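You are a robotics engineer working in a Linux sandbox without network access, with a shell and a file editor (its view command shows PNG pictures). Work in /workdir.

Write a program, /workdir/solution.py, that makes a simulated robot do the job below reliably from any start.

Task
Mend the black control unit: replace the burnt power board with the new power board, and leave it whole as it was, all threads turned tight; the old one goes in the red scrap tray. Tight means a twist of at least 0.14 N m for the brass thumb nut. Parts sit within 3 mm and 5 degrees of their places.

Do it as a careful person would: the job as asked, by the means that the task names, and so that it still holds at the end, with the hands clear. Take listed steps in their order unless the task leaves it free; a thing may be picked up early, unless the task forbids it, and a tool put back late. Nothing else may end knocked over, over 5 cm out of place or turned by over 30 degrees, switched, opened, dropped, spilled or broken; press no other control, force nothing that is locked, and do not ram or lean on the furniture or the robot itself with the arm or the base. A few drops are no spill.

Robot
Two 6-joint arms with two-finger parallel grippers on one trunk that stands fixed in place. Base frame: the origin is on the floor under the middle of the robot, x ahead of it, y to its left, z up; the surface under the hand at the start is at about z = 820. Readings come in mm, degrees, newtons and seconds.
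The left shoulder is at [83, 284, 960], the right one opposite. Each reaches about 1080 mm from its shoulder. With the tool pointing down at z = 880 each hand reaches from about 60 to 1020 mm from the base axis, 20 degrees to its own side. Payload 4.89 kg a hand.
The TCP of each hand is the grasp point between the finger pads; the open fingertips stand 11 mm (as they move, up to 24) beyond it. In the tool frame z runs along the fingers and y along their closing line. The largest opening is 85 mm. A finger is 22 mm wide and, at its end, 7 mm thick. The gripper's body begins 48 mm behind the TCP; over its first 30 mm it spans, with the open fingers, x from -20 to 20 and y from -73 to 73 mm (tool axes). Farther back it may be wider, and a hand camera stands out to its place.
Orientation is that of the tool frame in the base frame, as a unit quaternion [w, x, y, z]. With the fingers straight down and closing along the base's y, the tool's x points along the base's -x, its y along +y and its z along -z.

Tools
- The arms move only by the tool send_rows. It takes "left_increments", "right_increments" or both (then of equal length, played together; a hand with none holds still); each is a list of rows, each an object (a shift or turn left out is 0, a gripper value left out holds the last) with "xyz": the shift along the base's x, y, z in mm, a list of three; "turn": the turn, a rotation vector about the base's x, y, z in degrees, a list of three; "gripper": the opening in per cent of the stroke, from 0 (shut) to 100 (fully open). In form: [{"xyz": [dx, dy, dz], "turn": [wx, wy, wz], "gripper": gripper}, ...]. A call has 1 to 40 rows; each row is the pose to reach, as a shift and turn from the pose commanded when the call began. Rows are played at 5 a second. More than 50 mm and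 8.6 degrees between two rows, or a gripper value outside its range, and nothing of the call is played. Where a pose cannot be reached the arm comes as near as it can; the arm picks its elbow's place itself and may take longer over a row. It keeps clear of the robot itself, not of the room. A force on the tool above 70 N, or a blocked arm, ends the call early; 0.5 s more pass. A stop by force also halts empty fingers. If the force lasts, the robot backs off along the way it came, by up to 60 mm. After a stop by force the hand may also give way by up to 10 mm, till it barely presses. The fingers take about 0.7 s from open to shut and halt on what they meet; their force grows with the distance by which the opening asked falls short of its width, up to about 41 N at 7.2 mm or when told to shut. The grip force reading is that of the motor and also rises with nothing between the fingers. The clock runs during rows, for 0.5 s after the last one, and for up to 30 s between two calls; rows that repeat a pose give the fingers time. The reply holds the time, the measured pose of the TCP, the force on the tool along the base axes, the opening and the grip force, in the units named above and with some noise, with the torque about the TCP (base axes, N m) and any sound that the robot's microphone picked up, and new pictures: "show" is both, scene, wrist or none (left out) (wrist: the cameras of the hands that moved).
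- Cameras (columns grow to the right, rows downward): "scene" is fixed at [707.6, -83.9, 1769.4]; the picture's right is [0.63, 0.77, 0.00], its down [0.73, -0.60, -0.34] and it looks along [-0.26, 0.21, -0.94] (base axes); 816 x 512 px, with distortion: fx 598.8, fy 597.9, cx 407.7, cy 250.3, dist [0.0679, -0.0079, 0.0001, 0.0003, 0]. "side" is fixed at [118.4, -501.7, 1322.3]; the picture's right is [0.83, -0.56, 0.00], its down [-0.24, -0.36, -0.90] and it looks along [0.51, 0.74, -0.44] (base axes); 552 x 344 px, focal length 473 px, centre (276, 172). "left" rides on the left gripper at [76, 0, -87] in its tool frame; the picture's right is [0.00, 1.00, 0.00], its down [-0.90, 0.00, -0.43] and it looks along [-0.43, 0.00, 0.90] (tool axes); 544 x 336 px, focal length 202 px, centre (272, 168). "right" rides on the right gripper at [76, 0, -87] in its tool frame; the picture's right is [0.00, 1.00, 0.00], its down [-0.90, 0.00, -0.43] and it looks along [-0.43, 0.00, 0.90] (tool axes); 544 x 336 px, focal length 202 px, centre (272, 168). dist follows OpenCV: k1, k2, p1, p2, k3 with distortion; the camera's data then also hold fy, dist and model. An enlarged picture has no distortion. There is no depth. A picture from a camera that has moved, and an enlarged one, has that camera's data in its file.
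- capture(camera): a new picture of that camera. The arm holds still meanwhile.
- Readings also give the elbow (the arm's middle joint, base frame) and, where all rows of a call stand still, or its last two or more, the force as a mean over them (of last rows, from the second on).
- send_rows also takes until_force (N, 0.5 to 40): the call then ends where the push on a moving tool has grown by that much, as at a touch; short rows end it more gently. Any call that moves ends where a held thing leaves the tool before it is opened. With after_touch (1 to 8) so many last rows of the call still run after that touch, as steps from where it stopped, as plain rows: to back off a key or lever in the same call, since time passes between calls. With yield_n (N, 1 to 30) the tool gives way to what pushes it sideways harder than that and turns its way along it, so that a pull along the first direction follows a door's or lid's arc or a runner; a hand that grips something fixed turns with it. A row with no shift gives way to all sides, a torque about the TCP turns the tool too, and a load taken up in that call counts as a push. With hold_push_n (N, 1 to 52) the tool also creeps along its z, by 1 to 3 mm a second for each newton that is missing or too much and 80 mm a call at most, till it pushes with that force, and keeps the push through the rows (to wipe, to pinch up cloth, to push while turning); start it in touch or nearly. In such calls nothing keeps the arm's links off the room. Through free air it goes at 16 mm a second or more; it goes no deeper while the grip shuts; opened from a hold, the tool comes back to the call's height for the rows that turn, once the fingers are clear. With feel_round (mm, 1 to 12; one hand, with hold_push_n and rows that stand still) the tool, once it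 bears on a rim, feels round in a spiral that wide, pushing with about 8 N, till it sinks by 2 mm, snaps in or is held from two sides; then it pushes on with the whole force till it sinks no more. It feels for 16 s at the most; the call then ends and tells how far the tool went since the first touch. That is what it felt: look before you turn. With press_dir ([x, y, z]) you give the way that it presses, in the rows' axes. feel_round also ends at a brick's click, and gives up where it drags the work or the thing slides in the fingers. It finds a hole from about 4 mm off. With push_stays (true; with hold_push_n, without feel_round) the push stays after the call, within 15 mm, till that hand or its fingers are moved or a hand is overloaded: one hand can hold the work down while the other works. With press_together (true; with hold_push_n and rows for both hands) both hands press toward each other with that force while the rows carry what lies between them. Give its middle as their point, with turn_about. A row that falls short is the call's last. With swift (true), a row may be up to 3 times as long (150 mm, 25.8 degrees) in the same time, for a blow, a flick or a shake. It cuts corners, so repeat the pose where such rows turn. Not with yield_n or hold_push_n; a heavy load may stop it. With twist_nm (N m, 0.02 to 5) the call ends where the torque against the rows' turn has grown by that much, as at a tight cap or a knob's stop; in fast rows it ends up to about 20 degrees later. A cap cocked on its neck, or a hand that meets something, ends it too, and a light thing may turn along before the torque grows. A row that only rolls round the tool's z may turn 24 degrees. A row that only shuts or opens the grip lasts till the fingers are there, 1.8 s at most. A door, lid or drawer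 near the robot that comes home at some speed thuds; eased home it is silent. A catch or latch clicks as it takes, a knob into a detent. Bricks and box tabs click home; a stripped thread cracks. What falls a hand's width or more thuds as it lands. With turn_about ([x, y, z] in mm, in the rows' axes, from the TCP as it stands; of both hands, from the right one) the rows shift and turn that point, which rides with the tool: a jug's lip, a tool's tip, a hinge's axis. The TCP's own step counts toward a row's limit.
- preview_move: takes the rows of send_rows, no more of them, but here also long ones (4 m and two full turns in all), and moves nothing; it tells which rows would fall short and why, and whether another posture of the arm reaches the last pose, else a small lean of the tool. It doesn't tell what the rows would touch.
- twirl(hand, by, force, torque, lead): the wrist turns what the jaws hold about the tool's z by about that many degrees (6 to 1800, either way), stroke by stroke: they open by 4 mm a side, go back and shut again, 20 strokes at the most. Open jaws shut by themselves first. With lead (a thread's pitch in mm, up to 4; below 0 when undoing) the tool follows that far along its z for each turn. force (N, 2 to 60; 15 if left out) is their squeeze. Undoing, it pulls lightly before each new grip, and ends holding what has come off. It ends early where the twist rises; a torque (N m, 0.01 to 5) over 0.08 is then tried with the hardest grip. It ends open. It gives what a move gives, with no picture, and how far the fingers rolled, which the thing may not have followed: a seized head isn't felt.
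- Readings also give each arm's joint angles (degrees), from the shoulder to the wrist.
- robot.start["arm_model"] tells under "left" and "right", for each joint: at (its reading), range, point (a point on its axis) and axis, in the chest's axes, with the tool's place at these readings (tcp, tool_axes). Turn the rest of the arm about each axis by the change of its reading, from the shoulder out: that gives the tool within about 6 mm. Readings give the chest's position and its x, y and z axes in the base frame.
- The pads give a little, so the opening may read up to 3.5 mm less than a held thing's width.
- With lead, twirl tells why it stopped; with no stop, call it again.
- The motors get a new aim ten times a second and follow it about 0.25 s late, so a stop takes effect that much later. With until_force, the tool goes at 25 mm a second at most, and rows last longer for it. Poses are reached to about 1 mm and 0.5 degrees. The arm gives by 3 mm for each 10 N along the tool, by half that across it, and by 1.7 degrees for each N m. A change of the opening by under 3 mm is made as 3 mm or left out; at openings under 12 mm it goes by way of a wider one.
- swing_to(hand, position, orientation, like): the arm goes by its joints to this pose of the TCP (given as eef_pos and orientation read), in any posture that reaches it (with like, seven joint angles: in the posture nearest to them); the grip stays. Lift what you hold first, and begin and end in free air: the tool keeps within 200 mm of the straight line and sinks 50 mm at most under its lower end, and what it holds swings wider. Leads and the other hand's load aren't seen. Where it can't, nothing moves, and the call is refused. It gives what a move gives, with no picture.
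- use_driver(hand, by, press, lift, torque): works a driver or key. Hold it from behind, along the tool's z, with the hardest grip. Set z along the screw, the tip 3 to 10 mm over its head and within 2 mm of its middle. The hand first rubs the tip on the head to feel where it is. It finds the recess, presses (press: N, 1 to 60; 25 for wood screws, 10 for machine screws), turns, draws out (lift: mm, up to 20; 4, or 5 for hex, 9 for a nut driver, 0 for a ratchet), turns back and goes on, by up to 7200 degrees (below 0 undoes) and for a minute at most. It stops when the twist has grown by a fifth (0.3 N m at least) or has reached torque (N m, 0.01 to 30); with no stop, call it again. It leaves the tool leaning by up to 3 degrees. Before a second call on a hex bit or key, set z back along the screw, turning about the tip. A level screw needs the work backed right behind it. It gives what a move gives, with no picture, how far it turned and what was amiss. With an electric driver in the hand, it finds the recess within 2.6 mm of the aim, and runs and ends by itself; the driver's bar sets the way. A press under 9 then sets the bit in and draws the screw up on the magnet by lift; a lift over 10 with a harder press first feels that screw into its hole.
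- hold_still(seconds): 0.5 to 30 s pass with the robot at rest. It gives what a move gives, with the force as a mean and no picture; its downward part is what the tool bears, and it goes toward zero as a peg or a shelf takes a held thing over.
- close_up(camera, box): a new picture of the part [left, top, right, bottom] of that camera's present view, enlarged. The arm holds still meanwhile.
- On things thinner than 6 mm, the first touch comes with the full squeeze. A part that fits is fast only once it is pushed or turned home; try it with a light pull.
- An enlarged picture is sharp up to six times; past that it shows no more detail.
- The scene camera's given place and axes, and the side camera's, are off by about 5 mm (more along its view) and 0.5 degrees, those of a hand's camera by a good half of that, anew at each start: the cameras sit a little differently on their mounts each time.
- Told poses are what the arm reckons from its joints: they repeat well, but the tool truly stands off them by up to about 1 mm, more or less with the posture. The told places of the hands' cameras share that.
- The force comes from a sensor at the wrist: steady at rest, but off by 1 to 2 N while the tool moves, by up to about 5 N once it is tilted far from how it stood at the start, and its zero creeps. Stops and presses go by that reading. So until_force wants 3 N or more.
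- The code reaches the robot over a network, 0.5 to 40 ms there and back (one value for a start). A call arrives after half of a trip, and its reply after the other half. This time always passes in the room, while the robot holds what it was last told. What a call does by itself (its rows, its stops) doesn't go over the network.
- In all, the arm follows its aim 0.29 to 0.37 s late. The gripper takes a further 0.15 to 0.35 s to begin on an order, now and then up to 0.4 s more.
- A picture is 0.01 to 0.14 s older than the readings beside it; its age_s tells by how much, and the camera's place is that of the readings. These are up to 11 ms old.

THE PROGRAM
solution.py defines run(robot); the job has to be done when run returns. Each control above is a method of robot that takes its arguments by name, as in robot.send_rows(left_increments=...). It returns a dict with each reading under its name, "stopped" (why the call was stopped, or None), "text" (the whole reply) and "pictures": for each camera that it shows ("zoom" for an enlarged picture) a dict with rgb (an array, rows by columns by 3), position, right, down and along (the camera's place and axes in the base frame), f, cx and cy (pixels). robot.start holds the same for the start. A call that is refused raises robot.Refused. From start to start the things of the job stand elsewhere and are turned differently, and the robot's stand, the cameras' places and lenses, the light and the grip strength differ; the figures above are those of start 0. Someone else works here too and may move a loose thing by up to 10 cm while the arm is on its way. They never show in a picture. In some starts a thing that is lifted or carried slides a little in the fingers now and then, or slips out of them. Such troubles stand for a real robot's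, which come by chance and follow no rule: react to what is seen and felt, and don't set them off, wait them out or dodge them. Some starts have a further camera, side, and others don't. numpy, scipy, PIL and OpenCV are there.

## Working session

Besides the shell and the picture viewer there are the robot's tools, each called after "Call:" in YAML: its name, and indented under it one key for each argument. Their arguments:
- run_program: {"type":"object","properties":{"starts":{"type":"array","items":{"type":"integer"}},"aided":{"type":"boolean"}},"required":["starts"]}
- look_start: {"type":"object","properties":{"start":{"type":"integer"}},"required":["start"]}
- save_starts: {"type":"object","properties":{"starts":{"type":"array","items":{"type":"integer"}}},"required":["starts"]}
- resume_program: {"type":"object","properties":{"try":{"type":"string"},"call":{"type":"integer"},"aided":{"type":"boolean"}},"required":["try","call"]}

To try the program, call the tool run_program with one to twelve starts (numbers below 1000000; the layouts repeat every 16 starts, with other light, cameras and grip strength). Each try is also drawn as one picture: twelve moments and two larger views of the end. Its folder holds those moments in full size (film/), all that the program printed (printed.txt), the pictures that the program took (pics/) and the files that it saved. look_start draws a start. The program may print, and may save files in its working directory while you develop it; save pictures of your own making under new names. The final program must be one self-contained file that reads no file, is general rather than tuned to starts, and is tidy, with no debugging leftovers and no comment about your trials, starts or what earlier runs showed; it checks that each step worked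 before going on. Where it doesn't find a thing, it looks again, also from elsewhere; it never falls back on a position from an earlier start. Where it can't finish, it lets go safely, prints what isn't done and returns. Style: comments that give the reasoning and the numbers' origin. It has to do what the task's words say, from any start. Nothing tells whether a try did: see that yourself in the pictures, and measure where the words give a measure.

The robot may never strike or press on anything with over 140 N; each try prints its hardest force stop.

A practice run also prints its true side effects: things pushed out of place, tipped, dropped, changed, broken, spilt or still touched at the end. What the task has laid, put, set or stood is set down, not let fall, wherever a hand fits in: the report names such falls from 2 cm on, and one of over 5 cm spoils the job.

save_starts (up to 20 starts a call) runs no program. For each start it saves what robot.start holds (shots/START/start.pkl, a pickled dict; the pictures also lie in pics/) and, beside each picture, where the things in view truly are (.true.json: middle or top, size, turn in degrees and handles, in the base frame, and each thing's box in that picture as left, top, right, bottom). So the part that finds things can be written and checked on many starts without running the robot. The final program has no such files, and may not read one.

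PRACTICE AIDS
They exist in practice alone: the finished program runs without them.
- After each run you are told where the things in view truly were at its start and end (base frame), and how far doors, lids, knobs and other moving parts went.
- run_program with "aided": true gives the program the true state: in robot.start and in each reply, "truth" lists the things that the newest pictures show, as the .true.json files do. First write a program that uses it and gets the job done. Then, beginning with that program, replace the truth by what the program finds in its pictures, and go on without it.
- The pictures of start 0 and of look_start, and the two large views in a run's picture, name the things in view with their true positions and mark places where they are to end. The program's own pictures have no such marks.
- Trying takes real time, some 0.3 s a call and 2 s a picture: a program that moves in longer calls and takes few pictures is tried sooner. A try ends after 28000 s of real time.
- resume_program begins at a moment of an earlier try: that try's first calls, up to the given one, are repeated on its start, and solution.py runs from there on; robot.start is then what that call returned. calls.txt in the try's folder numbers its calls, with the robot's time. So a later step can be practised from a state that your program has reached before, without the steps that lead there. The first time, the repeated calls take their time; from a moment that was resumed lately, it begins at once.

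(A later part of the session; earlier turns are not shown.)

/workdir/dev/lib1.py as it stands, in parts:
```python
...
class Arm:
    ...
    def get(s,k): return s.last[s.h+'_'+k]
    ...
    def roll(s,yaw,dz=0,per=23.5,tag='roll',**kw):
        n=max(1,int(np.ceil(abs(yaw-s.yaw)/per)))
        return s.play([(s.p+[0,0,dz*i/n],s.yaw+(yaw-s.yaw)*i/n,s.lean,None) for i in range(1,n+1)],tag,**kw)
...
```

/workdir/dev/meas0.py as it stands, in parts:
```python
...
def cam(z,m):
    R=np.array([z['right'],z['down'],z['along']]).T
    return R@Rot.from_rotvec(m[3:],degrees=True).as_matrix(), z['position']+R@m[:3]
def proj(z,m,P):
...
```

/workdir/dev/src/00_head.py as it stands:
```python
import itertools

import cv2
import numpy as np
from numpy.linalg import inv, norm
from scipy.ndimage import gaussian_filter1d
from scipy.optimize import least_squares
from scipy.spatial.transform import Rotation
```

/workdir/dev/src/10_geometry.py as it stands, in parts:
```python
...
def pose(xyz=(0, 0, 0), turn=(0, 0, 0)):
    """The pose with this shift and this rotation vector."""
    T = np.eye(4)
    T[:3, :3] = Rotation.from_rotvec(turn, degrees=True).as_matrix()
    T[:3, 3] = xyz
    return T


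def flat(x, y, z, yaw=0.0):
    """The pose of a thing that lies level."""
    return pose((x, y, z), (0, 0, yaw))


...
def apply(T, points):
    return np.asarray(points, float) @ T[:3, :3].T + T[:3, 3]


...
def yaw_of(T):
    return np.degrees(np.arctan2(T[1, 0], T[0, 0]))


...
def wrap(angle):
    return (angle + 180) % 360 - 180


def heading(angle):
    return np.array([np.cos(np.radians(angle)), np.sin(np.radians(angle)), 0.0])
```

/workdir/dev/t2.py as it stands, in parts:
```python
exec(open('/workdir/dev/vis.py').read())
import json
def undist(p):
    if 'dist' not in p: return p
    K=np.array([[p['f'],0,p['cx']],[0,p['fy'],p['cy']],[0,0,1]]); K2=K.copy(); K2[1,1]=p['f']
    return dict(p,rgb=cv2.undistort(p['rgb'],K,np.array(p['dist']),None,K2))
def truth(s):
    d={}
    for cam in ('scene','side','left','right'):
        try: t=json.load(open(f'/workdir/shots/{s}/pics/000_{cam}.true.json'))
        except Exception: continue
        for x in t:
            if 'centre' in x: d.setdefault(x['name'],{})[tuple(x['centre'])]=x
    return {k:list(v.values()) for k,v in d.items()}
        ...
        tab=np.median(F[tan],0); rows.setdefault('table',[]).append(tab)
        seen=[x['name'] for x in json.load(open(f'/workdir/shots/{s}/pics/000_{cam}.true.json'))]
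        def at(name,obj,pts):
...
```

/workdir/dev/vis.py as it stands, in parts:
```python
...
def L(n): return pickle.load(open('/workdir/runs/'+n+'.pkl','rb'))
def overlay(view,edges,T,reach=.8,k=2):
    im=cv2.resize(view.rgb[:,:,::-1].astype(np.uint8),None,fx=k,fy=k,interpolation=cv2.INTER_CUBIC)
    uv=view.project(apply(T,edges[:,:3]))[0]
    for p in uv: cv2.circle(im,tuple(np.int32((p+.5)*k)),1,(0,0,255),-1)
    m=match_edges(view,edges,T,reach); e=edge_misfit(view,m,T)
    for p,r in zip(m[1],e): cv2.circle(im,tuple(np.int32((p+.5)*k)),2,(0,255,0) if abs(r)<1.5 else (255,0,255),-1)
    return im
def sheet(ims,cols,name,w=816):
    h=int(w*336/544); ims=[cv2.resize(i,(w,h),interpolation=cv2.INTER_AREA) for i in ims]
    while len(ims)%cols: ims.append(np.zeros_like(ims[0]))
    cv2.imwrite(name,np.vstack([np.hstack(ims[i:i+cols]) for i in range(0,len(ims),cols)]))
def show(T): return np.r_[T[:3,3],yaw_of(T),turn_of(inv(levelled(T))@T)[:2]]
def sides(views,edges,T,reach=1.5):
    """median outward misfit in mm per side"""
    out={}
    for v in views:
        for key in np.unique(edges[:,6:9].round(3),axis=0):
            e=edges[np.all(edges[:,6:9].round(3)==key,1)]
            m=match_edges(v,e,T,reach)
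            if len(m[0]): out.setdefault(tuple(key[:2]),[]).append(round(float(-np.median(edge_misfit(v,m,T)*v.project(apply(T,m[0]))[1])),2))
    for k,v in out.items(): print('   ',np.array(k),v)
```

```bash
cd /workdir; python - <<'EOF'
import json,glob
for f in sorted(glob.glob('shots/*/pics/*.true.json')):
    t=json.load(open(f))
    if not isinstance(t,list) or any(isinstance(x,str) for x in t): print(f,str(t)[:200])
EOF
sed -i "s/for x in json.load(open(f'\/workdir\/shots\/{s}\/pics\/000_{cam}.true.json'))\]/for x in json.load(open(f'\/workdir\/shots\/{s}\/pics\/000_{cam}.true.json')) if isinstance(x,dict)]/; s/if 'centre' in x: d.set/if isinstance(x,dict) and 'centre' in x: d.set/" dev/t2.py; python dev/t2.py
```

```text
shots/0/pics/000_left.true.json {'time_s': 0.0, 'things': [{'name': 'control unit case', 'centre': [671.0, 37.0, 850.0], 'size': [143.0, 84.0, 60.0], 'yaw': -67.0, 'tilt': 0, 'foot_top_z': [820.0, 880.0], 'box': [48, 155, 146, 218]}
shots/0/pics/000_right.true.json {'time_s': 0.0, 'things': [{'name': 'control unit case', 'centre': [671.0, 37.0, 850.0], 'size': [143.0, 84.0, 60.0], 'yaw': -67.0, 'tilt': 0, 'foot_top_z': [820.0, 880.0], 'box': [355, 115, 439, 180]
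shots/0/pics/000_scene.true.json {'time_s': 0.0, 'things': [{'name': 'control unit case', 'centre': [671.0, 37.0, 850.0], 'size': [143.0, 84.0, 60.0], 'yaw': -67.0, 'tilt': 0, 'foot_top_z': [820.0, 880.0], 'box': [411, 338, 501, 448]
shots/0/pics/000_side.true.json {'time_s': 0.0, 'things': [{'name': 'control unit case', 'centre': [671.0, 37.0, 850.0], 'size': [143.0, 84.0, 60.0], 'yaw': -67.0, 'tilt': 0, 'foot_top_z': [820.0, 880.0], 'box': [317, 215, 403, 256]
shots/1/pics/000_left.true.json {'time_s': 0.0, 'things': [{'name': 'control unit case', 'centre': [650.0, -72.0, 850.0], 'size': [143.0, 84.0, 60.0], 'yaw': -35.0, 'tilt': 0, 'foot_top_z': [820.0, 880.0], 'box': [66, 117, 135, 204]
shots/1/pics/000_right.true.json {'time_s': 0.0, 'things': [{'name': 'control unit case', 'centre': [650.0, -72.0, 850.0], 'size': [143.0, 84.0, 60.0], 'yaw': -35.0, 'tilt': 0, 'foot_top_z': [820.0, 880.0], 'box': [324, 146, 390, 206
shots/1/pics/000_scene.true.json {'time_s': 0.0, 'things': [{'name': 'control unit case', 'centre': [650.0, -72.0, 850.0], 'size': [143.0, 84.0, 60.0], 'yaw': -35.0, 'tilt': 0, 'foot_top_z': [820.0, 880.0], 'box': [273, 190, 354, 276
shots/1/pics/000_side.true.json {'time_s': 0.0, 'things': [{'name': 'control unit case', 'centre': [650.0, -72.0, 850.0], 'size': [143.0, 84.0, 60.0], 'yaw': -35.0, 'tilt': 0, 'foot_top_z': [820.0, 880.0], 'box': [227, 257, 315, 331
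shots/10/pics/000_left.true.json {'time_s': 0.0, 'things': [{'name': 'control unit case', 'centre': [594.0, -71.0, 850.0], 'size': [143.0, 84.0, 60.0], 'yaw': -16.0, 'tilt': 0, 'foot_top_z': [820.0, 880.0], 'box': [90, 115, 149, 190]
shots/10/pics/000_right.true.json {'time_s': 0.0, 'things': [{'name': 'control unit case', 'centre': [594.0, -71.0, 850.0], 'size': [143.0, 84.0, 60.0], 'yaw': -16.0, 'tilt': 0, 'foot_top_z': [820.0, 880.0], 'box': [432, 6, 517, 127]}
shots/10/pics/000_scene.true.json {'time_s': 0.0, 'things': [{'name': 'control unit case', 'centre': [594.0, -71.0, 850.0], 'size': [143.0, 84.0, 60.0], 'yaw': -16.0, 'tilt': 0, 'foot_top_z': [820.0, 880.0], 'box': [292, 304, 387, 420
shots/10/pics/000_side.true.json {'time_s': 0.0, 'things': [{'name': 'control unit case', 'centre': [594.0, -71.0, 850.0], 'size': [143.0, 84.0, 60.0], 'yaw': -16.0, 'tilt': 0, 'foot_top_z': [820.0, 880.0], 'box': [206, 207, 265, 232
shots/11/pics/000_left.true.json {'time_s': 0.0, 'things': [{'name': 'control unit case', 'centre': [635.0, -159.0, 850.0], 'size': [143.0, 84.0, 60.0], 'yaw': -48.0, 'tilt': 0, 'foot_top_z': [820.0, 880.0], 'box': [113, 117, 198, 19
shots/11/pics/000_right.true.json {'time_s': 0.0, 'things': [{'name': 'control unit case', 'centre': [635.0, -159.0, 850.0], 'size': [143.0, 84.0, 60.0], 'yaw': -48.0, 'tilt': 0, 'foot_top_z': [820.0, 880.0], 'box': [302, 154, 368, 21
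shots/11/pics/000_scene.true.json {'time_s': 0.0, 'things': [{'name': 'control unit case', 'centre': [635.0, -159.0, 850.0], 'size': [143.0, 84.0, 60.0], 'yaw': -48.0, 'tilt': 0, 'foot_top_z': [820.0, 880.0], 'box': [409, 352, 478, 45
shots/11/pics/000_side.true.json {'time_s': 0.0, 'things': [{'name': 'control unit case', 'centre': [635.0, -159.0, 850.0], 'size': [143.0, 84.0, 60.0], 'yaw': -48.0, 'tilt': 0, 'foot_top_z': [820.0, 880.0], 'box': [168, 198, 227, 23
shots/12/pics/000_left.true.json {'time_s': 0.0, 'things': [{'name': 'control unit case', 'centre': [905.0, -175.0, 850.0], 'size': [143.0, 84.0, 60.0], 'yaw': -63.0, 'tilt': 0, 'foot_top_z': [820.0, 880.0]}, {'name': 'new power boar
shots/12/pics/000_right.true.json {'time_s': 0.0, 'things': [{'name': 'control unit case', 'centre': [905.0, -175.0, 850.0], 'size': [143.0, 84.0, 60.0], 'yaw': -63.0, 'tilt': 0, 'foot_top_z': [820.0, 880.0], 'box': [342, 204, 415, 25
shots/12/pics/000_scene.true.json {'time_s': 0.0, 'things': [{'name': 'control unit case', 'centre': [905.0, -175.0, 850.0], 'size': [143.0, 84.0, 60.0], 'yaw': -63.0, 'tilt': 0, 'foot_top_z': [820.0, 880.0], 'box': [452, 323, 564, 44
shots/12/pics/000_side.true.json {'time_s': 0.0, 'things': [{'name': 'control unit case', 'centre': [905.0, -175.0, 850.0], 'size': [143.0, 84.0, 60.0], 'yaw': -63.0, 'tilt': 0, 'foot_top_z': [820.0, 880.0], 'box': [131, 225, 226, 26
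shots/13/pics/000_left.true.json {'time_s': 0.0, 'things': [{'name': 'control unit case', 'centre': [745.0, 46.0, 850.0], 'size': [143.0, 84.0, 60.0], 'yaw': -39.0, 'tilt': 0, 'foot_top_z': [820.0, 880.0], 'box': [110, 141, 159, 210]
shots/13/pics/000_right.true.json {'time_s': 0.0, 'things': [{'name': 'control unit case', 'centre': [745.0, 46.0, 850.0], 'size': [143.0, 84.0, 60.0], 'yaw': -39.0, 'tilt': 0, 'foot_top_z': [820.0, 880.0], 'box': [389, 137, 473, 219]
shots/13/pics/000_scene.true.json {'time_s': 0.0, 'things': [{'name': 'control unit case', 'centre': [745.0, 46.0, 850.0], 'size': [143.0, 84.0, 60.0], 'yaw': -39.0, 'tilt': 0, 'foot_top_z': [820.0, 880.0], 'box': [384, 353, 468, 464]
shots/13/pics/000_side.true.json {'time_s': 0.0, 'things': [{'name': 'control unit case', 'centre': [745.0, 46.0, 850.0], 'size': [143.0, 84.0, 60.0], 'yaw': -39.0, 'tilt': 0, 'foot_top_z': [820.0, 880.0], 'box': [224, 192, 272, 237]
shots/14/pics/000_left.true.json {'time_s': 0.0, 'things': [{'name': 'control unit case', 'centre': [611.0, -10.0, 850.0], 'size': [143.0, 84.0, 60.0], 'yaw': -38.0, 'tilt': 0, 'foot_top_z': [820.0, 880.0], 'box': [53, 81, 129, 179]}
shots/14/pics/000_right.true.json {'time_s': 0.0, 'things': [{'name': 'control unit case', 'centre': [611.0, -10.0, 850.0], 'size': [143.0, 84.0, 60.0], 'yaw': -38.0, 'tilt': 0, 'foot_top_z': [820.0, 880.0], 'box': [318, 115, 384, 185
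shots/14/pics/000_scene.true.json {'time_s': 0.0, 'things': [{'name': 'control unit case', 'centre': [611.0, -10.0, 850.0], 'size': [143.0, 84.0, 60.0], 'yaw': -38.0, 'tilt': 0, 'foot_top_z': [820.0, 880.0], 'box': [451, 101, 554, 210
shots/14/pics/000_side.true.json {'time_s': 0.0, 'things': [{'name': 'control unit case', 'centre': [611.0, -10.0, 850.0], 'size': [143.0, 84.0, 60.0], 'yaw': -38.0, 'tilt': 0, 'foot_top_z': [820.0, 880.0], 'box': [266, 245, 347, 320
shots/15/pics/000_left.true.json {'time_s': 0.0, 'things': [{'name': 'control unit case', 'centre': [704.0, -73.0, 850.0], 'size': [143.0, 84.0, 60.0], 'yaw': 28.0, 'tilt': 0, 'foot_top_z': [820.0, 880.0], 'box': [137, 151, 205, 206]
shots/15/pics/000_right.true.json {'time_s': 0.0, 'things': [{'name': 'control unit case', 'centre': [704.0, -73.0, 850.0], 'size': [143.0, 84.0, 60.0], 'yaw': 28.0, 'tilt': 0, 'foot_top_z': [820.0, 880.0], 'box': [344, 127, 402, 210]
shots/15/pics/000_scene.true.json {'time_s': 0.0, 'things': [{'name': 'control unit case', 'centre': [704.0, -73.0, 850.0], 'size': [143.0, 84.0, 60.0], 'yaw': 28.0, 'tilt': 0, 'foot_top_z': [820.0, 880.0], 'box': [352, 337, 436, 431]
shots/15/pics/000_side.true.json {'time_s': 0.0, 'things': [{'name': 'control unit case', 'centre': [704.0, -73.0, 850.0], 'size': [143.0, 84.0, 60.0], 'yaw': 28.0, 'tilt': 0, 'foot_top_z': [820.0, 880.0], 'box': [134, 206, 209, 237]
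shots/2/pics/000_left.true.json {'time_s': 0.0, 'things': [{'name': 'control unit case', 'centre': [562.0, -63.0, 850.0], 'size': [143.0, 84.0, 60.0], 'yaw': 23.0, 'tilt': 0, 'foot_top_z': [820.0, 880.0], 'box': [99, 98, 170, 173]},
shots/2/pics/000_right.true.json {'time_s': 0.0, 'things': [{'name': 'control unit case', 'centre': [562.0, -63.0, 850.0], 'size': [143.0, 84.0, 60.0], 'yaw': 23.0, 'tilt': 0, 'foot_top_z': [820.0, 880.0], 'box': [364, 62, 432, 159]}
shots/2/pics/000_scene.true.json {'time_s': 0.0, 'things': [{'name': 'control unit case', 'centre': [562.0, -63.0, 850.0], 'size': [143.0, 84.0, 60.0], 'yaw': 23.0, 'tilt': 0, 'foot_top_z': [820.0, 880.0], 'box': [403, 152, 502, 268]
shots/2/pics/000_side.true.json {'time_s': 0.0, 'things': [{'name': 'control unit case', 'centre': [562.0, -63.0, 850.0], 'size': [143.0, 84.0, 60.0], 'yaw': 23.0, 'tilt': 0, 'foot_top_z': [820.0, 880.0], 'box': [284, 243, 363, 298]
shots/3/pics/000_left.true.json {'time_s': 0.0, 'things': [{'name': 'control unit case', 'centre': [833.0, -84.0, 850.0], 'size': [143.0, 84.0, 60.0], 'yaw': -65.0, 'tilt': 0, 'foot_top_z': [820.0, 880.0], 'box': [123, 224, 193, 250
shots/3/pics/000_right.true.json {'time_s': 0.0, 'things': [{'name': 'control unit case', 'centre': [833.0, -84.0, 850.0], 'size': [143.0, 84.0, 60.0], 'yaw': -65.0, 'tilt': 0, 'foot_top_z': [820.0, 880.0], 'box': [300, 207, 342, 252
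shots/3/pics/000_scene.true.json {'time_s': 0.0, 'things': [{'name': 'control unit case', 'centre': [833.0, -84.0, 850.0], 'size': [143.0, 84.0, 60.0], 'yaw': -65.0, 'tilt': 0, 'foot_top_z': [820.0, 880.0], 'box': [437, 284, 545, 407
shots/3/pics/000_side.true.json {'time_s': 0.0, 'things': [{'name': 'control unit case', 'centre': [833.0, -84.0, 850.0], 'size': [143.0, 84.0, 60.0], 'yaw': -65.0, 'tilt': 0, 'foot_top_z': [820.0, 880.0], 'box': [303, 244, 375, 310
shots/4/pics/000_left.true.json {'time_s': 0.0, 'things': [{'name': 'control unit case', 'centre': [595.0, -73.0, 850.0], 'size': [143.0, 84.0, 60.0], 'yaw': -20.0, 'tilt': 0, 'foot_top_z': [820.0, 880.0], 'box': [84, 35, 165, 150]}
shots/4/pics/000_right.true.json {'time_s': 0.0, 'things': [{'name': 'control unit case', 'centre': [595.0, -73.0, 850.0], 'size': [143.0, 84.0, 60.0], 'yaw': -20.0, 'tilt': 0, 'foot_top_z': [820.0, 880.0], 'box': [317, 123, 400, 203
shots/4/pics/000_scene.true.json {'time_s': 0.0, 'things': [{'name': 'control unit case', 'centre': [595.0, -73.0, 850.0], 'size': [143.0, 84.0, 60.0], 'yaw': -20.0, 'tilt': 0, 'foot_top_z': [820.0, 880.0], 'box': [262, 143, 380, 258
shots/4/pics/000_side.true.json {'time_s': 0.0, 'things': [{'name': 'control unit case', 'centre': [595.0, -73.0, 850.0], 'size': [143.0, 84.0, 60.0], 'yaw': -20.0, 'tilt': 0, 'foot_top_z': [820.0, 880.0], 'box': [267, 287, 389, 344
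shots/5/pics/000_left.true.json {'time_s': 0.0, 'things': [{'name': 'control unit case', 'centre': [579.0, -96.0, 850.0], 'size': [143.0, 84.0, 60.0], 'yaw': -7.0, 'tilt': 0, 'foot_top_z': [820.0, 880.0], 'box': [117, 95, 175, 167]}
shots/5/pics/000_right.true.json {'time_s': 0.0, 'things': [{'name': 'control unit case', 'centre': [579.0, -96.0, 850.0], 'size': [143.0, 84.0, 60.0], 'yaw': -7.0, 'tilt': 0, 'foot_top_z': [820.0, 880.0], 'box': [417, 74, 472, 160]}
shots/5/pics/000_scene.true.json {'time_s': 0.0, 'things': [{'name': 'control unit case', 'centre': [579.0, -96.0, 850.0], 'size': [143.0, 84.0, 60.0], 'yaw': -7.0, 'tilt': 0, 'foot_top_z': [820.0, 880.0], 'box': [447, 302, 557, 384]
shots/5/pics/000_side.true.json {'time_s': 0.0, 'things': [{'name': 'control unit case', 'centre': [579.0, -96.0, 850.0], 'size': [143.0, 84.0, 60.0], 'yaw': -7.0, 'tilt': 0, 'foot_top_z': [820.0, 880.0], 'box': [168, 220, 249, 258]
shots/6/pics/000_left.true.json {'time_s': 0.0, 'things': [{'name': 'control unit case', 'centre': [667.0, -107.0, 850.0], 'size': [143.0, 84.0, 60.0], 'yaw': -60.0, 'tilt': 0, 'foot_top_z': [820.0, 880.0], 'box': [87, 152, 180, 224
shots/6/pics/000_right.true.json {'time_s': 0.0, 'things': [{'name': 'control unit case', 'centre': [667.0, -107.0, 850.0], 'size': [143.0, 84.0, 60.0], 'yaw': -60.0, 'tilt': 0, 'foot_top_z': [820.0, 880.0], 'box': [378, 108, 466, 17
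shots/6/pics/000_scene.true.json {'time_s': 0.0, 'things': [{'name': 'control unit case', 'centre': [667.0, -107.0, 850.0], 'size': [143.0, 84.0, 60.0], 'yaw': -60.0, 'tilt': 0, 'foot_top_z': [820.0, 880.0], 'box': [337, 158, 427, 24
shots/6/pics/000_side.true.json {'time_s': 0.0, 'things': [{'name': 'control unit case', 'centre': [667.0, -107.0, 850.0], 'size': [143.0, 84.0, 60.0], 'yaw': -60.0, 'tilt': 0, 'foot_top_z': [820.0, 880.0], 'box': [312, 243, 373, 31
shots/7/pics/000_left.true.json {'time_s': 0.0, 'things': [{'name': 'control unit case', 'centre': [694.0, -164.0, 850.0], 'size': [143.0, 84.0, 60.0], 'yaw': -108.0, 'tilt': 0, 'foot_top_z': [820.0, 880.0], 'box': [105, 159, 180, 2
shots/7/pics/000_right.true.json {'time_s': 0.0, 'things': [{'name': 'control unit case', 'centre': [694.0, -164.0, 850.0], 'size': [143.0, 84.0, 60.0], 'yaw': -108.0, 'tilt': 0, 'foot_top_z': [820.0, 880.0], 'box': [340, 124, 424, 1
shots/7/pics/000_scene.true.json {'time_s': 0.0, 'things': [{'name': 'control unit case', 'centre': [694.0, -164.0, 850.0], 'size': [143.0, 84.0, 60.0], 'yaw': -108.0, 'tilt': 0, 'foot_top_z': [820.0, 880.0], 'box': [535, 292, 636, 3
shots/7/pics/000_side.true.json {'time_s': 0.0, 'things': [{'name': 'control unit case', 'centre': [694.0, -164.0, 850.0], 'size': [143.0, 84.0, 60.0], 'yaw': -108.0, 'tilt': 0, 'foot_top_z': [820.0, 880.0], 'box': [121, 204, 192, 2
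shots/8/pics/000_left.true.json {'time_s': 0.0, 'things': [{'name': 'control unit case', 'centre': [787.0, -122.0, 850.0], 'size': [143.0, 84.0, 60.0], 'yaw': -15.0, 'tilt': 0, 'foot_top_z': [820.0, 880.0], 'box': [107, 209, 164, 24
shots/8/pics/000_right.true.json {'time_s': 0.0, 'things': [{'name': 'control unit case', 'centre': [787.0, -122.0, 850.0], 'size': [143.0, 84.0, 60.0], 'yaw': -15.0, 'tilt': 0, 'foot_top_z': [820.0, 880.0], 'box': [396, 150, 484, 22
shots/8/pics/000_scene.true.json {'time_s': 0.0, 'things': [{'name': 'control unit case', 'centre': [787.0, -122.0, 850.0], 'size': [143.0, 84.0, 60.0], 'yaw': -15.0, 'tilt': 0, 'foot_top_z': [820.0, 880.0], 'box': [322, 112, 368, 17
shots/8/pics/000_side.true.json {'time_s': 0.0, 'things': [{'name': 'control unit case', 'centre': [787.0, -122.0, 850.0], 'size': [143.0, 84.0, 60.0], 'yaw': -15.0, 'tilt': 0, 'foot_top_z': [820.0, 880.0], 'box': [322, 220, 388, 25
shots/9/pics/000_left.true.json {'time_s': 0.0, 'things': [{'name': 'control unit case', 'centre': [747.0, -153.0, 850.0], 'size': [143.0, 84.0, 60.0], 'yaw': -106.0, 'tilt': 0, 'foot_top_z': [820.0, 880.0], 'box': [126, 181, 197, 2
shots/9/pics/000_right.true.json {'time_s': 0.0, 'things': [{'name': 'control unit case', 'centre': [747.0, -153.0, 850.0], 'size': [143.0, 84.0, 60.0], 'yaw': -106.0, 'tilt': 0, 'foot_top_z': [820.0, 880.0], 'box': [299, 182, 385, 2
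shots/9/pics/000_scene.true.json {'time_s': 0.0, 'things': [{'name': 'control unit case', 'centre': [747.0, -153.0, 850.0], 'size': [143.0, 84.0, 60.0], 'yaw': -106.0, 'tilt': 0, 'foot_top_z': [820.0, 880.0], 'box': [229, 161, 320, 2
shots/9/pics/000_side.true.json {'time_s': 0.0, 'things': [{'name': 'control unit case', 'centre': [747.0, -153.0, 850.0], 'size': [143.0, 84.0, 60.0], 'yaw': -106.0, 'tilt': 0, 'foot_top_z': [820.0, 880.0], 'box': [242, 271, 354, 3
table 64
[[4.77 4.84 4.89 4.96 5.04 5.12 5.27]
 [0.16 0.18 0.2  0.22 0.23 0.27 0.33]
 [0.21 0.25 0.27 0.29 0.3  0.32 0.37]]
```

```bash
cd /workdir; sed -i "s/true.json'))/true.json'))['things']/g" dev/t2.py; python dev/t2.py 2>&1 | tail -30
```

```text
table 64
[[4.77 4.84 4.89 4.96 5.04 5.12 5.27]
 [0.16 0.18 0.2  0.22 0.23 0.27 0.33]
 [0.21 0.25 0.27 0.29 0.3  0.32 0.37]]
lid 63
[[-1.26 -0.94 -0.7  -0.49 -0.38 -0.23 -0.2 ]
 [-0.26 -0.25 -0.23 -0.22 -0.19 -0.15 -0.1 ]
 [-0.34 -0.32 -0.3  -0.29 -0.26 -0.24 -0.18]]
label 64
[[-1.87 -0.62  0.41  0.49  0.55  0.61  0.71]
 [-0.3  -0.25 -0.23 -0.23 -0.22 -0.19 -0.16]
 [-0.3  -0.3  -0.29 -0.28 -0.27 -0.25 -0.24]]
green 59
[[-0.62 -0.55 -0.44 -0.27 -0.1   0.    0.31]
 [-0.87 -0.81 -0.7  -0.61 -0.52 -0.45 -0.43]
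 [-0.13 -0.09 -0.06 -0.03  0.05  0.09  0.16]]
red 52
[[-0.38 -0.35 -0.26 -0.14 -0.05  0.01  0.09]
 [ 0.42  0.44  0.51  0.59  0.69  0.78  0.86]
 [-0.26 -0.25 -0.24 -0.22 -0.2  -0.18 -0.15]]
nut 127
[[-1.58 -0.78 -0.44 -0.26  0.01  0.38  0.55]
 [-0.23 -0.2  -0.12 -0.03  0.05  0.12  0.15]
 [-0.28 -0.24  0.07  0.34  0.5   0.74  0.93]]
```

```bash
cd /workdir; cat > dev/src/20_parts.py <<'EOF'


# ----------------------------------------------------------------------------
# The parts. All sizes are those of the parts themselves, as measured. A part's
# frame lies in the middle of its underside, with x along its length and z up.
# ----------------------------------------------------------------------------

# Weights on log R, G, B that make a face stand out from what surrounds it.
# Steps in these logs do not change with exposure or colour cast.
CUES = {
    'white': (0.33, 0.33, 0.33), 'dark': (-0.8, -0.2, 0.0),
    'green': (-1.0, 1.3, -0.3), 'blue': (-1.0, 0.0, 1.0),
    'red': (1.0, -1.0, 0.0), 'brass': (0.5, 1.0, -0.5),
}


def box_edge(half, z, cue, at=(0, 0), foot=None, flare=0.0, corner=2.0, step=3.5):
    """Points round a rectangle, a row each: place, foot, outward normal, cue.

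    The foot is the edge below it, which forms the outline when seen from that side.
    On the long sides it stands out by flare.
    """
    rows = []
    for axis, side in itertools.product((0, 1), (-1, 1)):
        run = half[1 - axis] - corner
        for s in np.linspace(-run, run, int(2 * run / step) + 2):
            p, n = np.array([*at, z], float), np.zeros(3)
            p[axis] += side * half[axis]
            p[1 - axis] += s
            n[axis] = side
            rows.append([*p, *(p + axis * flare * n)[:2], z if foot is None else foot,
                         *n, *CUES[cue]])
    return np.array(rows)


def round_edge(radius, z, cue, places=((0, 0),), foot=None, count=12):
    """The same for discs or, with a negative radius, holes."""
    rows = []
    for at, angle in itertools.product(places, np.arange(count) * 360 / count):
        n = heading(angle)
        p = np.array([*at, z]) + radius * n
        rows.append([*p, *p[:2], z if foot is None else foot, *n, *CUES[cue]])
    return np.array(rows)


@dataclass
class Shape:
    half: tuple             # half its length and width
    height: float
    face: float             # height of the face that paint describes
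    paint: list             # for the search: colour, weight, half size, middle; later ones cover
    edges: np.ndarray       # for the fit
    tall: bool = False      # its side walls may hide its outline
    grip_z: float = 0.0     # TCP height at which the fingertips end 3 mm over the face beside the grip
    grip_width: float = 0.0


STUDS = ((52, 0), (-52, 0))         # the threaded studs, which also guide logic board and lid
PINS = ((34, -21), (-34, -21))      # the power board's locating pins
STUD_TIP, PIN_TIP, RIM = 60.0, 13.0, 44.0

LABEL = box_edge((35.2, 11.1), 6.6, 'white', at=(0, -27), step=2.5)
LID_PAINT = [('dark', -0.3, (75, 52), (0, 0)), ('dark', 0.55, (63, 40), (0, 0)),
             ('white', 0.5, (34, 10), (0, -27))]
LID = Shape((65, 42), 19, 6, LID_PAINT, np.r_[LABEL, box_edge((65, 42), 6, 'dark', foot=3)],
            grip_z=33, grip_width=20.5)
# The case's cooling fins stand out by 3 mm, just under the rim.
UNIT = Shape((65, 42), 64, 47, LID_PAINT,
             np.r_[LABEL + np.r_[0, 0, 41, 0, 0, 41, np.zeros(6)],
                   box_edge((65, 42), 47, 'dark', foot=37.7, flare=3, corner=11)],
             tall=True, grip_z=74, grip_width=20.5)
CASE = Shape((65, 42), 60, 43,
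             [('table', 0.4, (80, 60), (0, 0)), ('dark', 0.0, (69, 48), (0, 0)),
              ('dark', 0.7, (64, 41), (0, 0)), ('table', -1.0, (52, 26), (0, 0))],
             np.r_[box_edge((65, 42), 42.6, 'dark', foot=37.7, flare=3, corner=11),
                   round_edge(1.6, STUD_TIP + 0.2, 'white', STUDS)], tall=True)
LOGIC = Shape((59, 30), 15, 1.7,
              [('blue', -0.6, (68, 39), (0, 0)), ('blue', 1.1, (58, 29), (0, 0)),
               ('blue', -0.3, (12, 8), (0, 0))],
              np.r_[box_edge((59, 30), 1.7, 'blue', foot=0.5),
                    round_edge(-3.2, 1.7, 'blue', STUDS, foot=0.5),
                    box_edge((12.85, 8.85), 13.8, 'brass', foot=1.7)],
              grip_z=28.7, grip_width=18)
# Holes on one side and capacitors on the other tell which way round a power board lies.
POWER_MARKS = np.r_[round_edge(-2.7, 4, 'green', PINS),
                    round_edge(4.9, 20.3, 'white', ((33.2, 16.1), (-33.2, 16.1)))]
POWER_EDGES = np.r_[box_edge((42, 29), 4, 'green', foot=2.5, step=3), POWER_MARKS,
                    box_edge((21, 4.85), 20.6, 'white', corner=1)]
POWER_PAINT = [('green', -0.6, (51, 38), (0, 0)), ('green', 1.1, (41, 28), (0, 0)),
               ('green', 0.0, (22, 11), (0, 0))]
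POWER = Shape((42, 29), 22, 4, POWER_PAINT, POWER_EDGES, grip_z=31.5, grip_width=19)
BURNT = Shape((42, 29), 22, 4, POWER_PAINT + [('green', -0.4, (19, 20), (7, 0))], POWER_EDGES,
              grip_z=31.5, grip_width=19)
NUT = Shape((10, 10), 17, 15, [('brass', -0.6, (19, 19), (0, 0)), ('brass', 0.0, (13, 13), (0, 0)),
                               ('brass', 1.0, (8, 8), (0, 0))],
            np.r_[round_edge(10.05, 17, 'brass', count=32), round_edge(-3.1, 17, 'brass', count=16)],
            grip_z=31, grip_width=20.4)
TRAY = Shape((67.5, 50), 22, 21, [('red', -0.6, (78, 60), (0, 0)), ('red', 1.0, (66, 49), (0, 0))],
             box_edge((67.5, 50), 21, 'red', corner=12), tall=True)
TRAY_FLOOR = 4.0

# Where the parts sit in the case.
POWER_SEAT, LOGIC_SEAT, LID_SEAT = pose((0, 0, 4)), pose((0, 0, 27.6)), pose((0, 0, 41))
NUT_SEATS = [pose((*stud, 47)) for stud in STUDS]
EOF
cat > dev/src/30_vision.py <<'EOF'


# ----------------------------------------------------------------------------
# Seeing: colours find a part roughly, its edges then give its pose.
# ----------------------------------------------------------------------------

class View:
    """An undistorted picture and the pose of the camera that took it."""

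    def __init__(self, picture, mount=np.eye(4)):
        self.rgb = np.asarray(picture['rgb'], np.float32)
        self.f = picture['f']
        self.centre = np.array([picture['cx'], picture['cy']]) - 0.5    # counted from a pixel's middle
        self.told = np.eye(4)
        axes = np.array([picture[key] for key in ('right', 'down', 'along')]).T
        self.told[:3, :3] = Rotation.from_matrix(axes).as_matrix()
        self.told[:3, 3] = picture['position']
        self.mount = mount      # how the camera really sits, against its told pose

    def project(self, points, mount=None):
        """Pixels of base-frame points, and the size of a pixel there in mm."""
        camera = self.told @ (self.mount if mount is None else mount)
        local = (np.asarray(points) - camera[:3, 3]) @ camera[:3, :3]
        pixel = np.maximum(local[..., 2], 1.0) / self.f
        return self.centre + local[..., :2] / pixel[..., None], pixel

    def holds(self, uv, margin=1):
        size = np.array(self.rgb.shape[1::-1])
        return np.all((uv >= margin) & (uv <= size - 1 - margin), axis=-1)

    def sample(self, uv):
        uv = uv.astype(np.float32)
        return cv2.remap(self.rgb, uv[..., 0], uv[..., 1], cv2.INTER_LINEAR,
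                         borderMode=cv2.BORDER_REPLICATE)

    def colours(self, grid):
        """For each colour, how well (0 to 1) the points of a grid show it.

        Colours are judged against the tan table top, which takes out exposure and colour cast.
        """
        def tones(rgb):
            r, g, b = np.moveaxis(np.log(cv2.GaussianBlur(rgb, (0, 0), 0.7) + 8), -1, 0)
            return np.array([(r + g + b) / 3, r - g, g - b])

        def ramp(value, zero, one):
            return np.clip((value - zero) / (one - zero), 0, 1)

        all_over = tones(self.rgb)
        tan = (all_over[0] > 4) & (abs(all_over[1] - 0.3) < 0.18) & (abs(all_over[2] - 0.35) < 0.22)
        table = np.median(all_over[:, tan], axis=1) if tan.mean() > 0.02 else [4.95, 0.22, 0.29]
        uv = self.project(grid)[0]
        light, red, yellow = tones(self.sample(uv)) - np.reshape(table, (3, 1, 1))
        # The table is redder than grey by 0.22 and yellower by 0.29.
        grey = ramp(np.hypot(red + 0.22, yellow + 0.29), 0.26, 0.16)
        maps = {
            'table': ramp(np.hypot(red, yellow), 0.2, 0.1) * ramp(abs(light + 0.2), 0.75, 0.55),
            'dark': grey * ramp(light, 0.15, -0.1),
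            'white': grey * ramp(light, 0.0, 0.25),
            'green': ramp(red, -0.27, -0.4) * ramp(yellow, -0.3, -0.2),
            'blue': ramp(yellow, -0.42, -0.55) * ramp(red, -0.2, -0.3),
            'red': ramp(red, 0.2, 0.35) * ramp(yellow, 0.05, -0.05),
            'brass': ramp(yellow, 0.08, 0.22) * ramp(abs(red), 0.4, 0.25),
        }
        return {name: (value * self.holds(uv)).astype(np.float32) for name, value in maps.items()}


def level_grid(middle, radius, z, cell):
    steps = np.arange(-radius, radius + 1, cell)
    x, y = np.meshgrid(middle[0] + steps, middle[1] + steps)
    return np.stack([x, y, np.full_like(x, z)], axis=-1)


def seek(view, shape, middle, radius, z):
    """Likely poses, best first, of a part that lies level at height z: (score, pose) pairs."""
    cell = 1.5 if shape is NUT else 3.0
    grid = level_grid(middle, radius + shape.half[0], z + shape.face, cell)
    maps = view.colours(grid)
    around = level_grid((0, 0), cell * np.ceil(norm(shape.paint[0][2]) / cell), 0, cell)
    yaws = [0] if shape is NUT else range(0, 360, 8)
    scores = []
    for yaw in yaws:
        local = apply(flat(0, 0, 0, -yaw), around)[..., :2]
        owner = np.full(local.shape[:2], -1)
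        for i, (_, _, half, at) in enumerate(shape.paint):
            owner[np.all(abs(local - at) <= half, axis=-1)] = i
        kernels = {}
        for i, (colour, weight, _, _) in enumerate(shape.paint):
            kernels[colour] = kernels.get(colour, 0) + weight * (owner == i) / np.sum(owner == i)
        scores.append(sum(cv2.filter2D(maps[colour], -1, kernel, borderType=cv2.BORDER_CONSTANT)
                          for colour, kernel in kernels.items()))
    best, turn = np.max(scores, axis=0), np.argmax(scores, axis=0)
    found = []
    while len(found) < 3 and best.max() > 0.3:
        at = np.unravel_index(best.argmax(), best.shape)
        found.append((best[at], flat(*grid[at][:2], z, yaws[turn[at]])))
        best[norm(grid - grid[at], axis=-1) < 1.6 * shape.half[1]] = 0
    return found


def match_edges(view, edges, T, reach):
    """Seek each edge point of a part at T in the picture, up to reach mm across its edge.

    Returns the points (part frame), where they were found, the edges' normals in the
    picture, which points are in view and which were found.
    """
    top, foot, outward, cue = (edges[:, i:i + 3] for i in (0, 3, 6, 9))
    uv, pixel = view.project(apply(T, top))
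    along = view.project(apply(T, top + np.cross(UP, outward)))[0] - uv
    along /= norm(along, axis=1, keepdims=True) + 1e-9
    across = along[:, ::-1] * (-1, 1)
    foot_uv = view.project(apply(T, foot))[0]
    use_foot = np.sum((foot_uv - uv) * across, axis=1, keepdims=True) > 0
    points, uv = np.where(use_foot, foot, top), np.where(use_foot, foot_uv, uv)
    shown = view.holds(uv, margin=4)

    span = max(reach / np.median(pixel), 2.0)
    step = max(0.5, span / 30)
    offsets = np.arange(-np.ceil(span / step) - 6, np.ceil(span / step) + 7) * step
    line = uv[:, None] + offsets[None, :, None] * across[:, None]
    colour = np.mean([view.sample(line + k * along[:, None]) for k in (-1.2, 0, 1.2)], axis=0)
    # The 8 grey levels added keep the grain of black faces from counting as an edge.
    level = np.einsum('nkc,nc->nk', np.log(colour + 8), cue)
    fall = -5 * gaussian_filter1d(level, 2.0, axis=1, order=1)      # about the step's height
    peak = (fall >= np.roll(fall, 1, 1)) & (fall >= np.roll(fall, -1, 1)) & (abs(offsets) <= span)
    merit = peak * np.sqrt(np.maximum(fall, 0)) * np.exp(-0.35 * (offsets / span) ** 2)
    best = np.argmax(merit, axis=1)
    found = shown & ((fall * peak)[np.arange(len(edges)), best] > 0.15)
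    # Logs pull an edge toward its dark side, so its place is taken from the plain colours.
    change = np.sum(gaussian_filter1d(colour, 1.0, axis=1, order=1) ** 2, axis=2)
    weight = (change + 1e-6) * (abs(np.arange(len(offsets)) - best[:, None]) <= 4)
    place = uv + (weight @ offsets / weight.sum(axis=1))[:, None] * across
    return points, place, across, shown, found


def edge_misfit(view, matched, T, mount=None):
    """How far, in pixels, each point that was found lies off its edge."""
    points, place, across, _, found = matched
    return found * np.sum((view.project(apply(T, points), mount)[0] - place) * across, axis=1)


def clear_edges(view, shape, T):
    """The edges of a part, less those of its outline behind which its own wall shows."""
    if not shape.tall:
        return shape.edges
    place, outward = shape.edges[:, :3], shape.edges[:, 6:9]
    outline = np.any(abs(place[:, :2]) >= shape.half, axis=1)
    facing = np.sum((apply(inv(T), view.told[:3, 3]) - place) * outward, axis=1) > -3
    return shape.edges[~(outline & facing)]


def agreement(view, edges, T):
    """The share of a part's edge points that the picture bears out.

    It is the lesser of two shares, along and across the part, because a part
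    that has shifted lengthwise still bears out its long sides.
    """
    matched = match_edges(view, edges, T, 1.0)
    shown, found = matched[3:]
    tolerance = max(1.5, 0.4 / view.project(T[:3, 3])[1])
    good = found & (abs(edge_misfit(view, matched, T)) < tolerance)
    weight = edges[:, 6:8] ** 2
    return np.min(good @ weight / np.maximum(shown @ weight, weight.sum(axis=0) / 2 + 1))


def fit(views, shape, guess, slack, reach, calibrate=False):
    """Move a part's pose until its edges lie on those in the pictures; returns pose and agreement.

    slack: how far the guess may be off along and about the part's axes (mm, degrees).
    reach: how far from the guess edges are sought at first (mm).
    With calibrate, the mount of the views' camera is fitted too.
    """
    # The mount's slack is the stated error of a hand's camera.
    slack = np.array([*slack, *([3, 3, 3, 0.4, 0.4, 0.4] if calibrate else [])], float)
    edges = [clear_edges(view, shape, guess) for view in views]
    x = np.zeros(len(slack))

    def unpack(x):
        d = x * slack
        return guess @ pose(d[:3], d[3:6]), pose(d[6:9], d[9:]) if calibrate else None

    def misfit(x):
        T, mount = unpack(x)
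        return np.concatenate([edge_misfit(v, m, T, mount) for v, m in zip(views, matches)])

    for reach in np.r_[np.geomspace(reach, 1.0, 4), 1.0]:
        T = unpack(x)[0]
        matches = [match_edges(v, e, T, reach) for v, e in zip(views, edges)]
        # Ever narrower weights let go of points that fell on fingers, shadows or other things.
        widest = max(1.0, 0.5 * reach / views[0].project(T[:3, 3])[1])
        for width in np.geomspace(widest, max(0.7, widest / 4), 4):
            weight = 1 / (1 + (misfit(x) / width) ** 2) / width
            x = least_squares(lambda x: np.r_[misfit(x) * weight, x], x, method='lm', max_nfev=40).x
        if calibrate:
            for view in views:
                view.mount = unpack(x)[1]
    T = unpack(x)[0]
    return T, np.mean([agreement(v, e, T) for v, e in zip(views, edges)])


def clearance(view, grid):
    """For each point of a grid on the table, how far (mm) bare table top reaches round it."""
    # The median lets the top's seams and specks pass, but not a fuse.
    bare = cv2.medianBlur(view.colours(grid)['table'], 3) > 0.5
    cell = grid[0, 1, 0] - grid[0, 0, 0]
    return cell * cv2.distanceTransform(np.pad(bare, 1).astype(np.uint8), cv2.DIST_L2, 5)[1:-1, 1:-1]
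EOF
sed -i 's/^import itertools/import itertools\nfrom dataclasses import dataclass/' dev/src/00_head.py
python - <<'EOF'
s=open('/workdir/dev/vis.py').read()
a=s.index('def overlay'); b=s.index('def sheet')
s=s[:a]+'''def overlay(view,shape,T,reach=1.,k=2):
    edges=clear_edges(view,shape,T)
    im=cv2.resize(view.rgb[:,:,::-1].astype(np.uint8),None,fx=k,fy=k,interpolation=cv2.INTER_CUBIC)
    m=match_edges(view,edges,T,reach); e=edge_misfit(view,m,T); tol=max(1.5,.4/view.project(T[:3,3])[1])
    for p in view.project(apply(T,m[0]))[0]: cv2.circle(im,tuple(np.int32(np.clip((p+.5)*k,-9e3,9e3))),2,(0,0,255),-1)
    for p,r in zip(m[1][m[4]],e[m[4]]): cv2.circle(im,tuple(np.int32((p+.5)*k)),2,(0,255,0) if abs(r)<tol else (255,0,255),-1)
    return im
'''+s[b:s.index('def sides')]
open('/workdir/dev/vis.py','w').write(s)
EOF
cat > dev/t3.py <<'EOF'
exec(open('/workdir/dev/t2.py').read().split("if __name__")[0])
import time
ims=[]
for s in range(16):
    d=pickle.load(open(f'shots/{s}/start.pkl','rb')); t=truth(s); line=f'{s:2d}'
    V={c:View(undist(p)) for c,p in d['pictures'].items()}; t0=time.time()
    for name,shape in (('control unit lid',UNIT),('new power board',POWER),('red scrap tray',TRAY)):
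        line+=' |'
        for cam in ('scene','right'):
            c=seek(V[cam],shape,(680,0),450,820)
            if not c: line+='      none      '; continue
            x=t.get(name,[dict(centre=[0,0],yaw=0)])[0]
            line+=' %.2f/%.2f %3.0f %4.0f'%(c[0][0],c[1][0] if len(c)>1 else 0,norm(c[0][1][:2,3]-x['centre'][:2]),wrap(yaw_of(c[0][1])-x['yaw']))
    print(line,'%.1f'%(time.time()-t0))
    grid=level_grid((680,0),540,820,3.)
    C=np.max([clearance(v,grid) for v in V.values()],0)
    im=V['scene'].sample(V['scene'].project(grid)[0])[:,:,::-1]*V['scene'].holds(V['scene'].project(grid)[0])[...,None]
    for r,col in ((3,(255,255,255)),(45,(0,255,0)),(85,(0,0,255))):
        m=(C>r).astype(np.uint8); im[(m-cv2.erode(m,None))>0]=col
    ims.append(im[::-1].astype(np.uint8))
cv2.imwrite('dev/a.png',np.vstack([np.hstack(ims[i:i+4]) for i in range(0,16,4)]))
EOF
python dev/t3.py
```

```text
 0 | 0.86/0.76   1    3 0.80/0.79   1    3 | 0.96/0.30   4  178 0.94/0.31   2  178 | 0.86/0.00   4   -1 0.73/0.00  28   95 3.3
 1 | 0.87/0.79   7    3 0.81/0.77   3    3 | 0.98/0.00   4 -179 0.97/0.33   1 -179 | 0.88/0.00   3 -179 0.75/0.33   3 -179 3.1
 2 | 0.86/0.79  10    1 0.84/0.78   1    1 | 0.96/0.00  11    0 0.58/0.00   3 -176 | 0.87/0.00  11 -179 0.77/0.00  12 -107 3.1
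 3 | 0.85/0.78   5    1 0.78/0.77 299  -23 | 0.95/0.34   7 -180 0.86/0.35   3 -180 | 0.85/0.00 901   88 0.58/0.00 891   88 3.1
 4 | 0.86/0.79   9    4 0.81/0.78   3    4 | 0.97/0.00   6    1 0.87/0.33   6    1 | 0.89/0.00   6 -179 0.79/0.00   5 -179 3.0
 5 | 0.84/0.77   3   -1 0.83/0.78   5   -1 | 0.94/0.31   1 -179 0.83/0.36   6 -179 | 0.85/0.32   2 -179      none       3.0
 6 | 0.82/0.79   6    4 0.80/0.80   6   -4 | 0.96/0.31   5   -2 0.57/0.00   4 -178 | 0.85/0.00   7 -180 0.50/0.00  63   76 3.0
 7 | 0.85/0.82 470   12 0.82/0.78   8   -4 | 0.96/0.33  12   -2 0.89/0.35   6 -178 | 0.86/0.00  14   -2 0.70/0.00  42  -98 3.0
 8 | 0.81/0.80  11   -1 0.81/0.80  49  175 | 0.96/0.30   7    2 0.77/0.34   6    2 | 0.87/0.00   4 -179      none       3.0
 9 | 0.84/0.81   5    2 0.76/0.76 217  -70 | 0.96/0.30   8  178 0.86/0.32   5    2 | 0.87/0.00   9    0 0.78/0.34   5    0 3.0
10 | 0.87/0.74   9    0 0.78/0.78   2    0 | 0.98/0.30   9    1      none       | 0.91/0.00   9 -179      none       2.9
11 | 0.87/0.78   4   -0 0.83/0.80 509  -40 | 0.98/0.30   3    0 0.72/0.30   2    0 | 0.87/0.31   4  179 0.82/0.32   3  179 3.0
12 | 0.87/0.78   7   -1 0.77/0.76 284   -9 | 0.99/0.31   6    2 0.77/0.33   5    2 | 0.85/0.00   8   -1 0.79/0.00  33  175 2.8
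13 | 0.86/0.71   4   -1 0.82/0.80 388   39 | 0.96/0.00   4 -180 0.84/0.33   3 -180 | 0.86/0.31   3   -1 0.66/0.00  40 -137 2.8
14 | 0.86/0.75   6   -2 0.84/0.79   4   -2 | 0.97/0.00   4  179 0.92/0.33   5  179 | 0.87/0.00   6 -179 0.80/0.33   5 -179 2.9
15 | 0.86/0.76  13    4 0.82/0.79   3    4 | 0.96/0.31  11    0 0.92/0.34   1    0 | 0.86/0.32  15 -178 0.54/0.00  35  174 2.8
```

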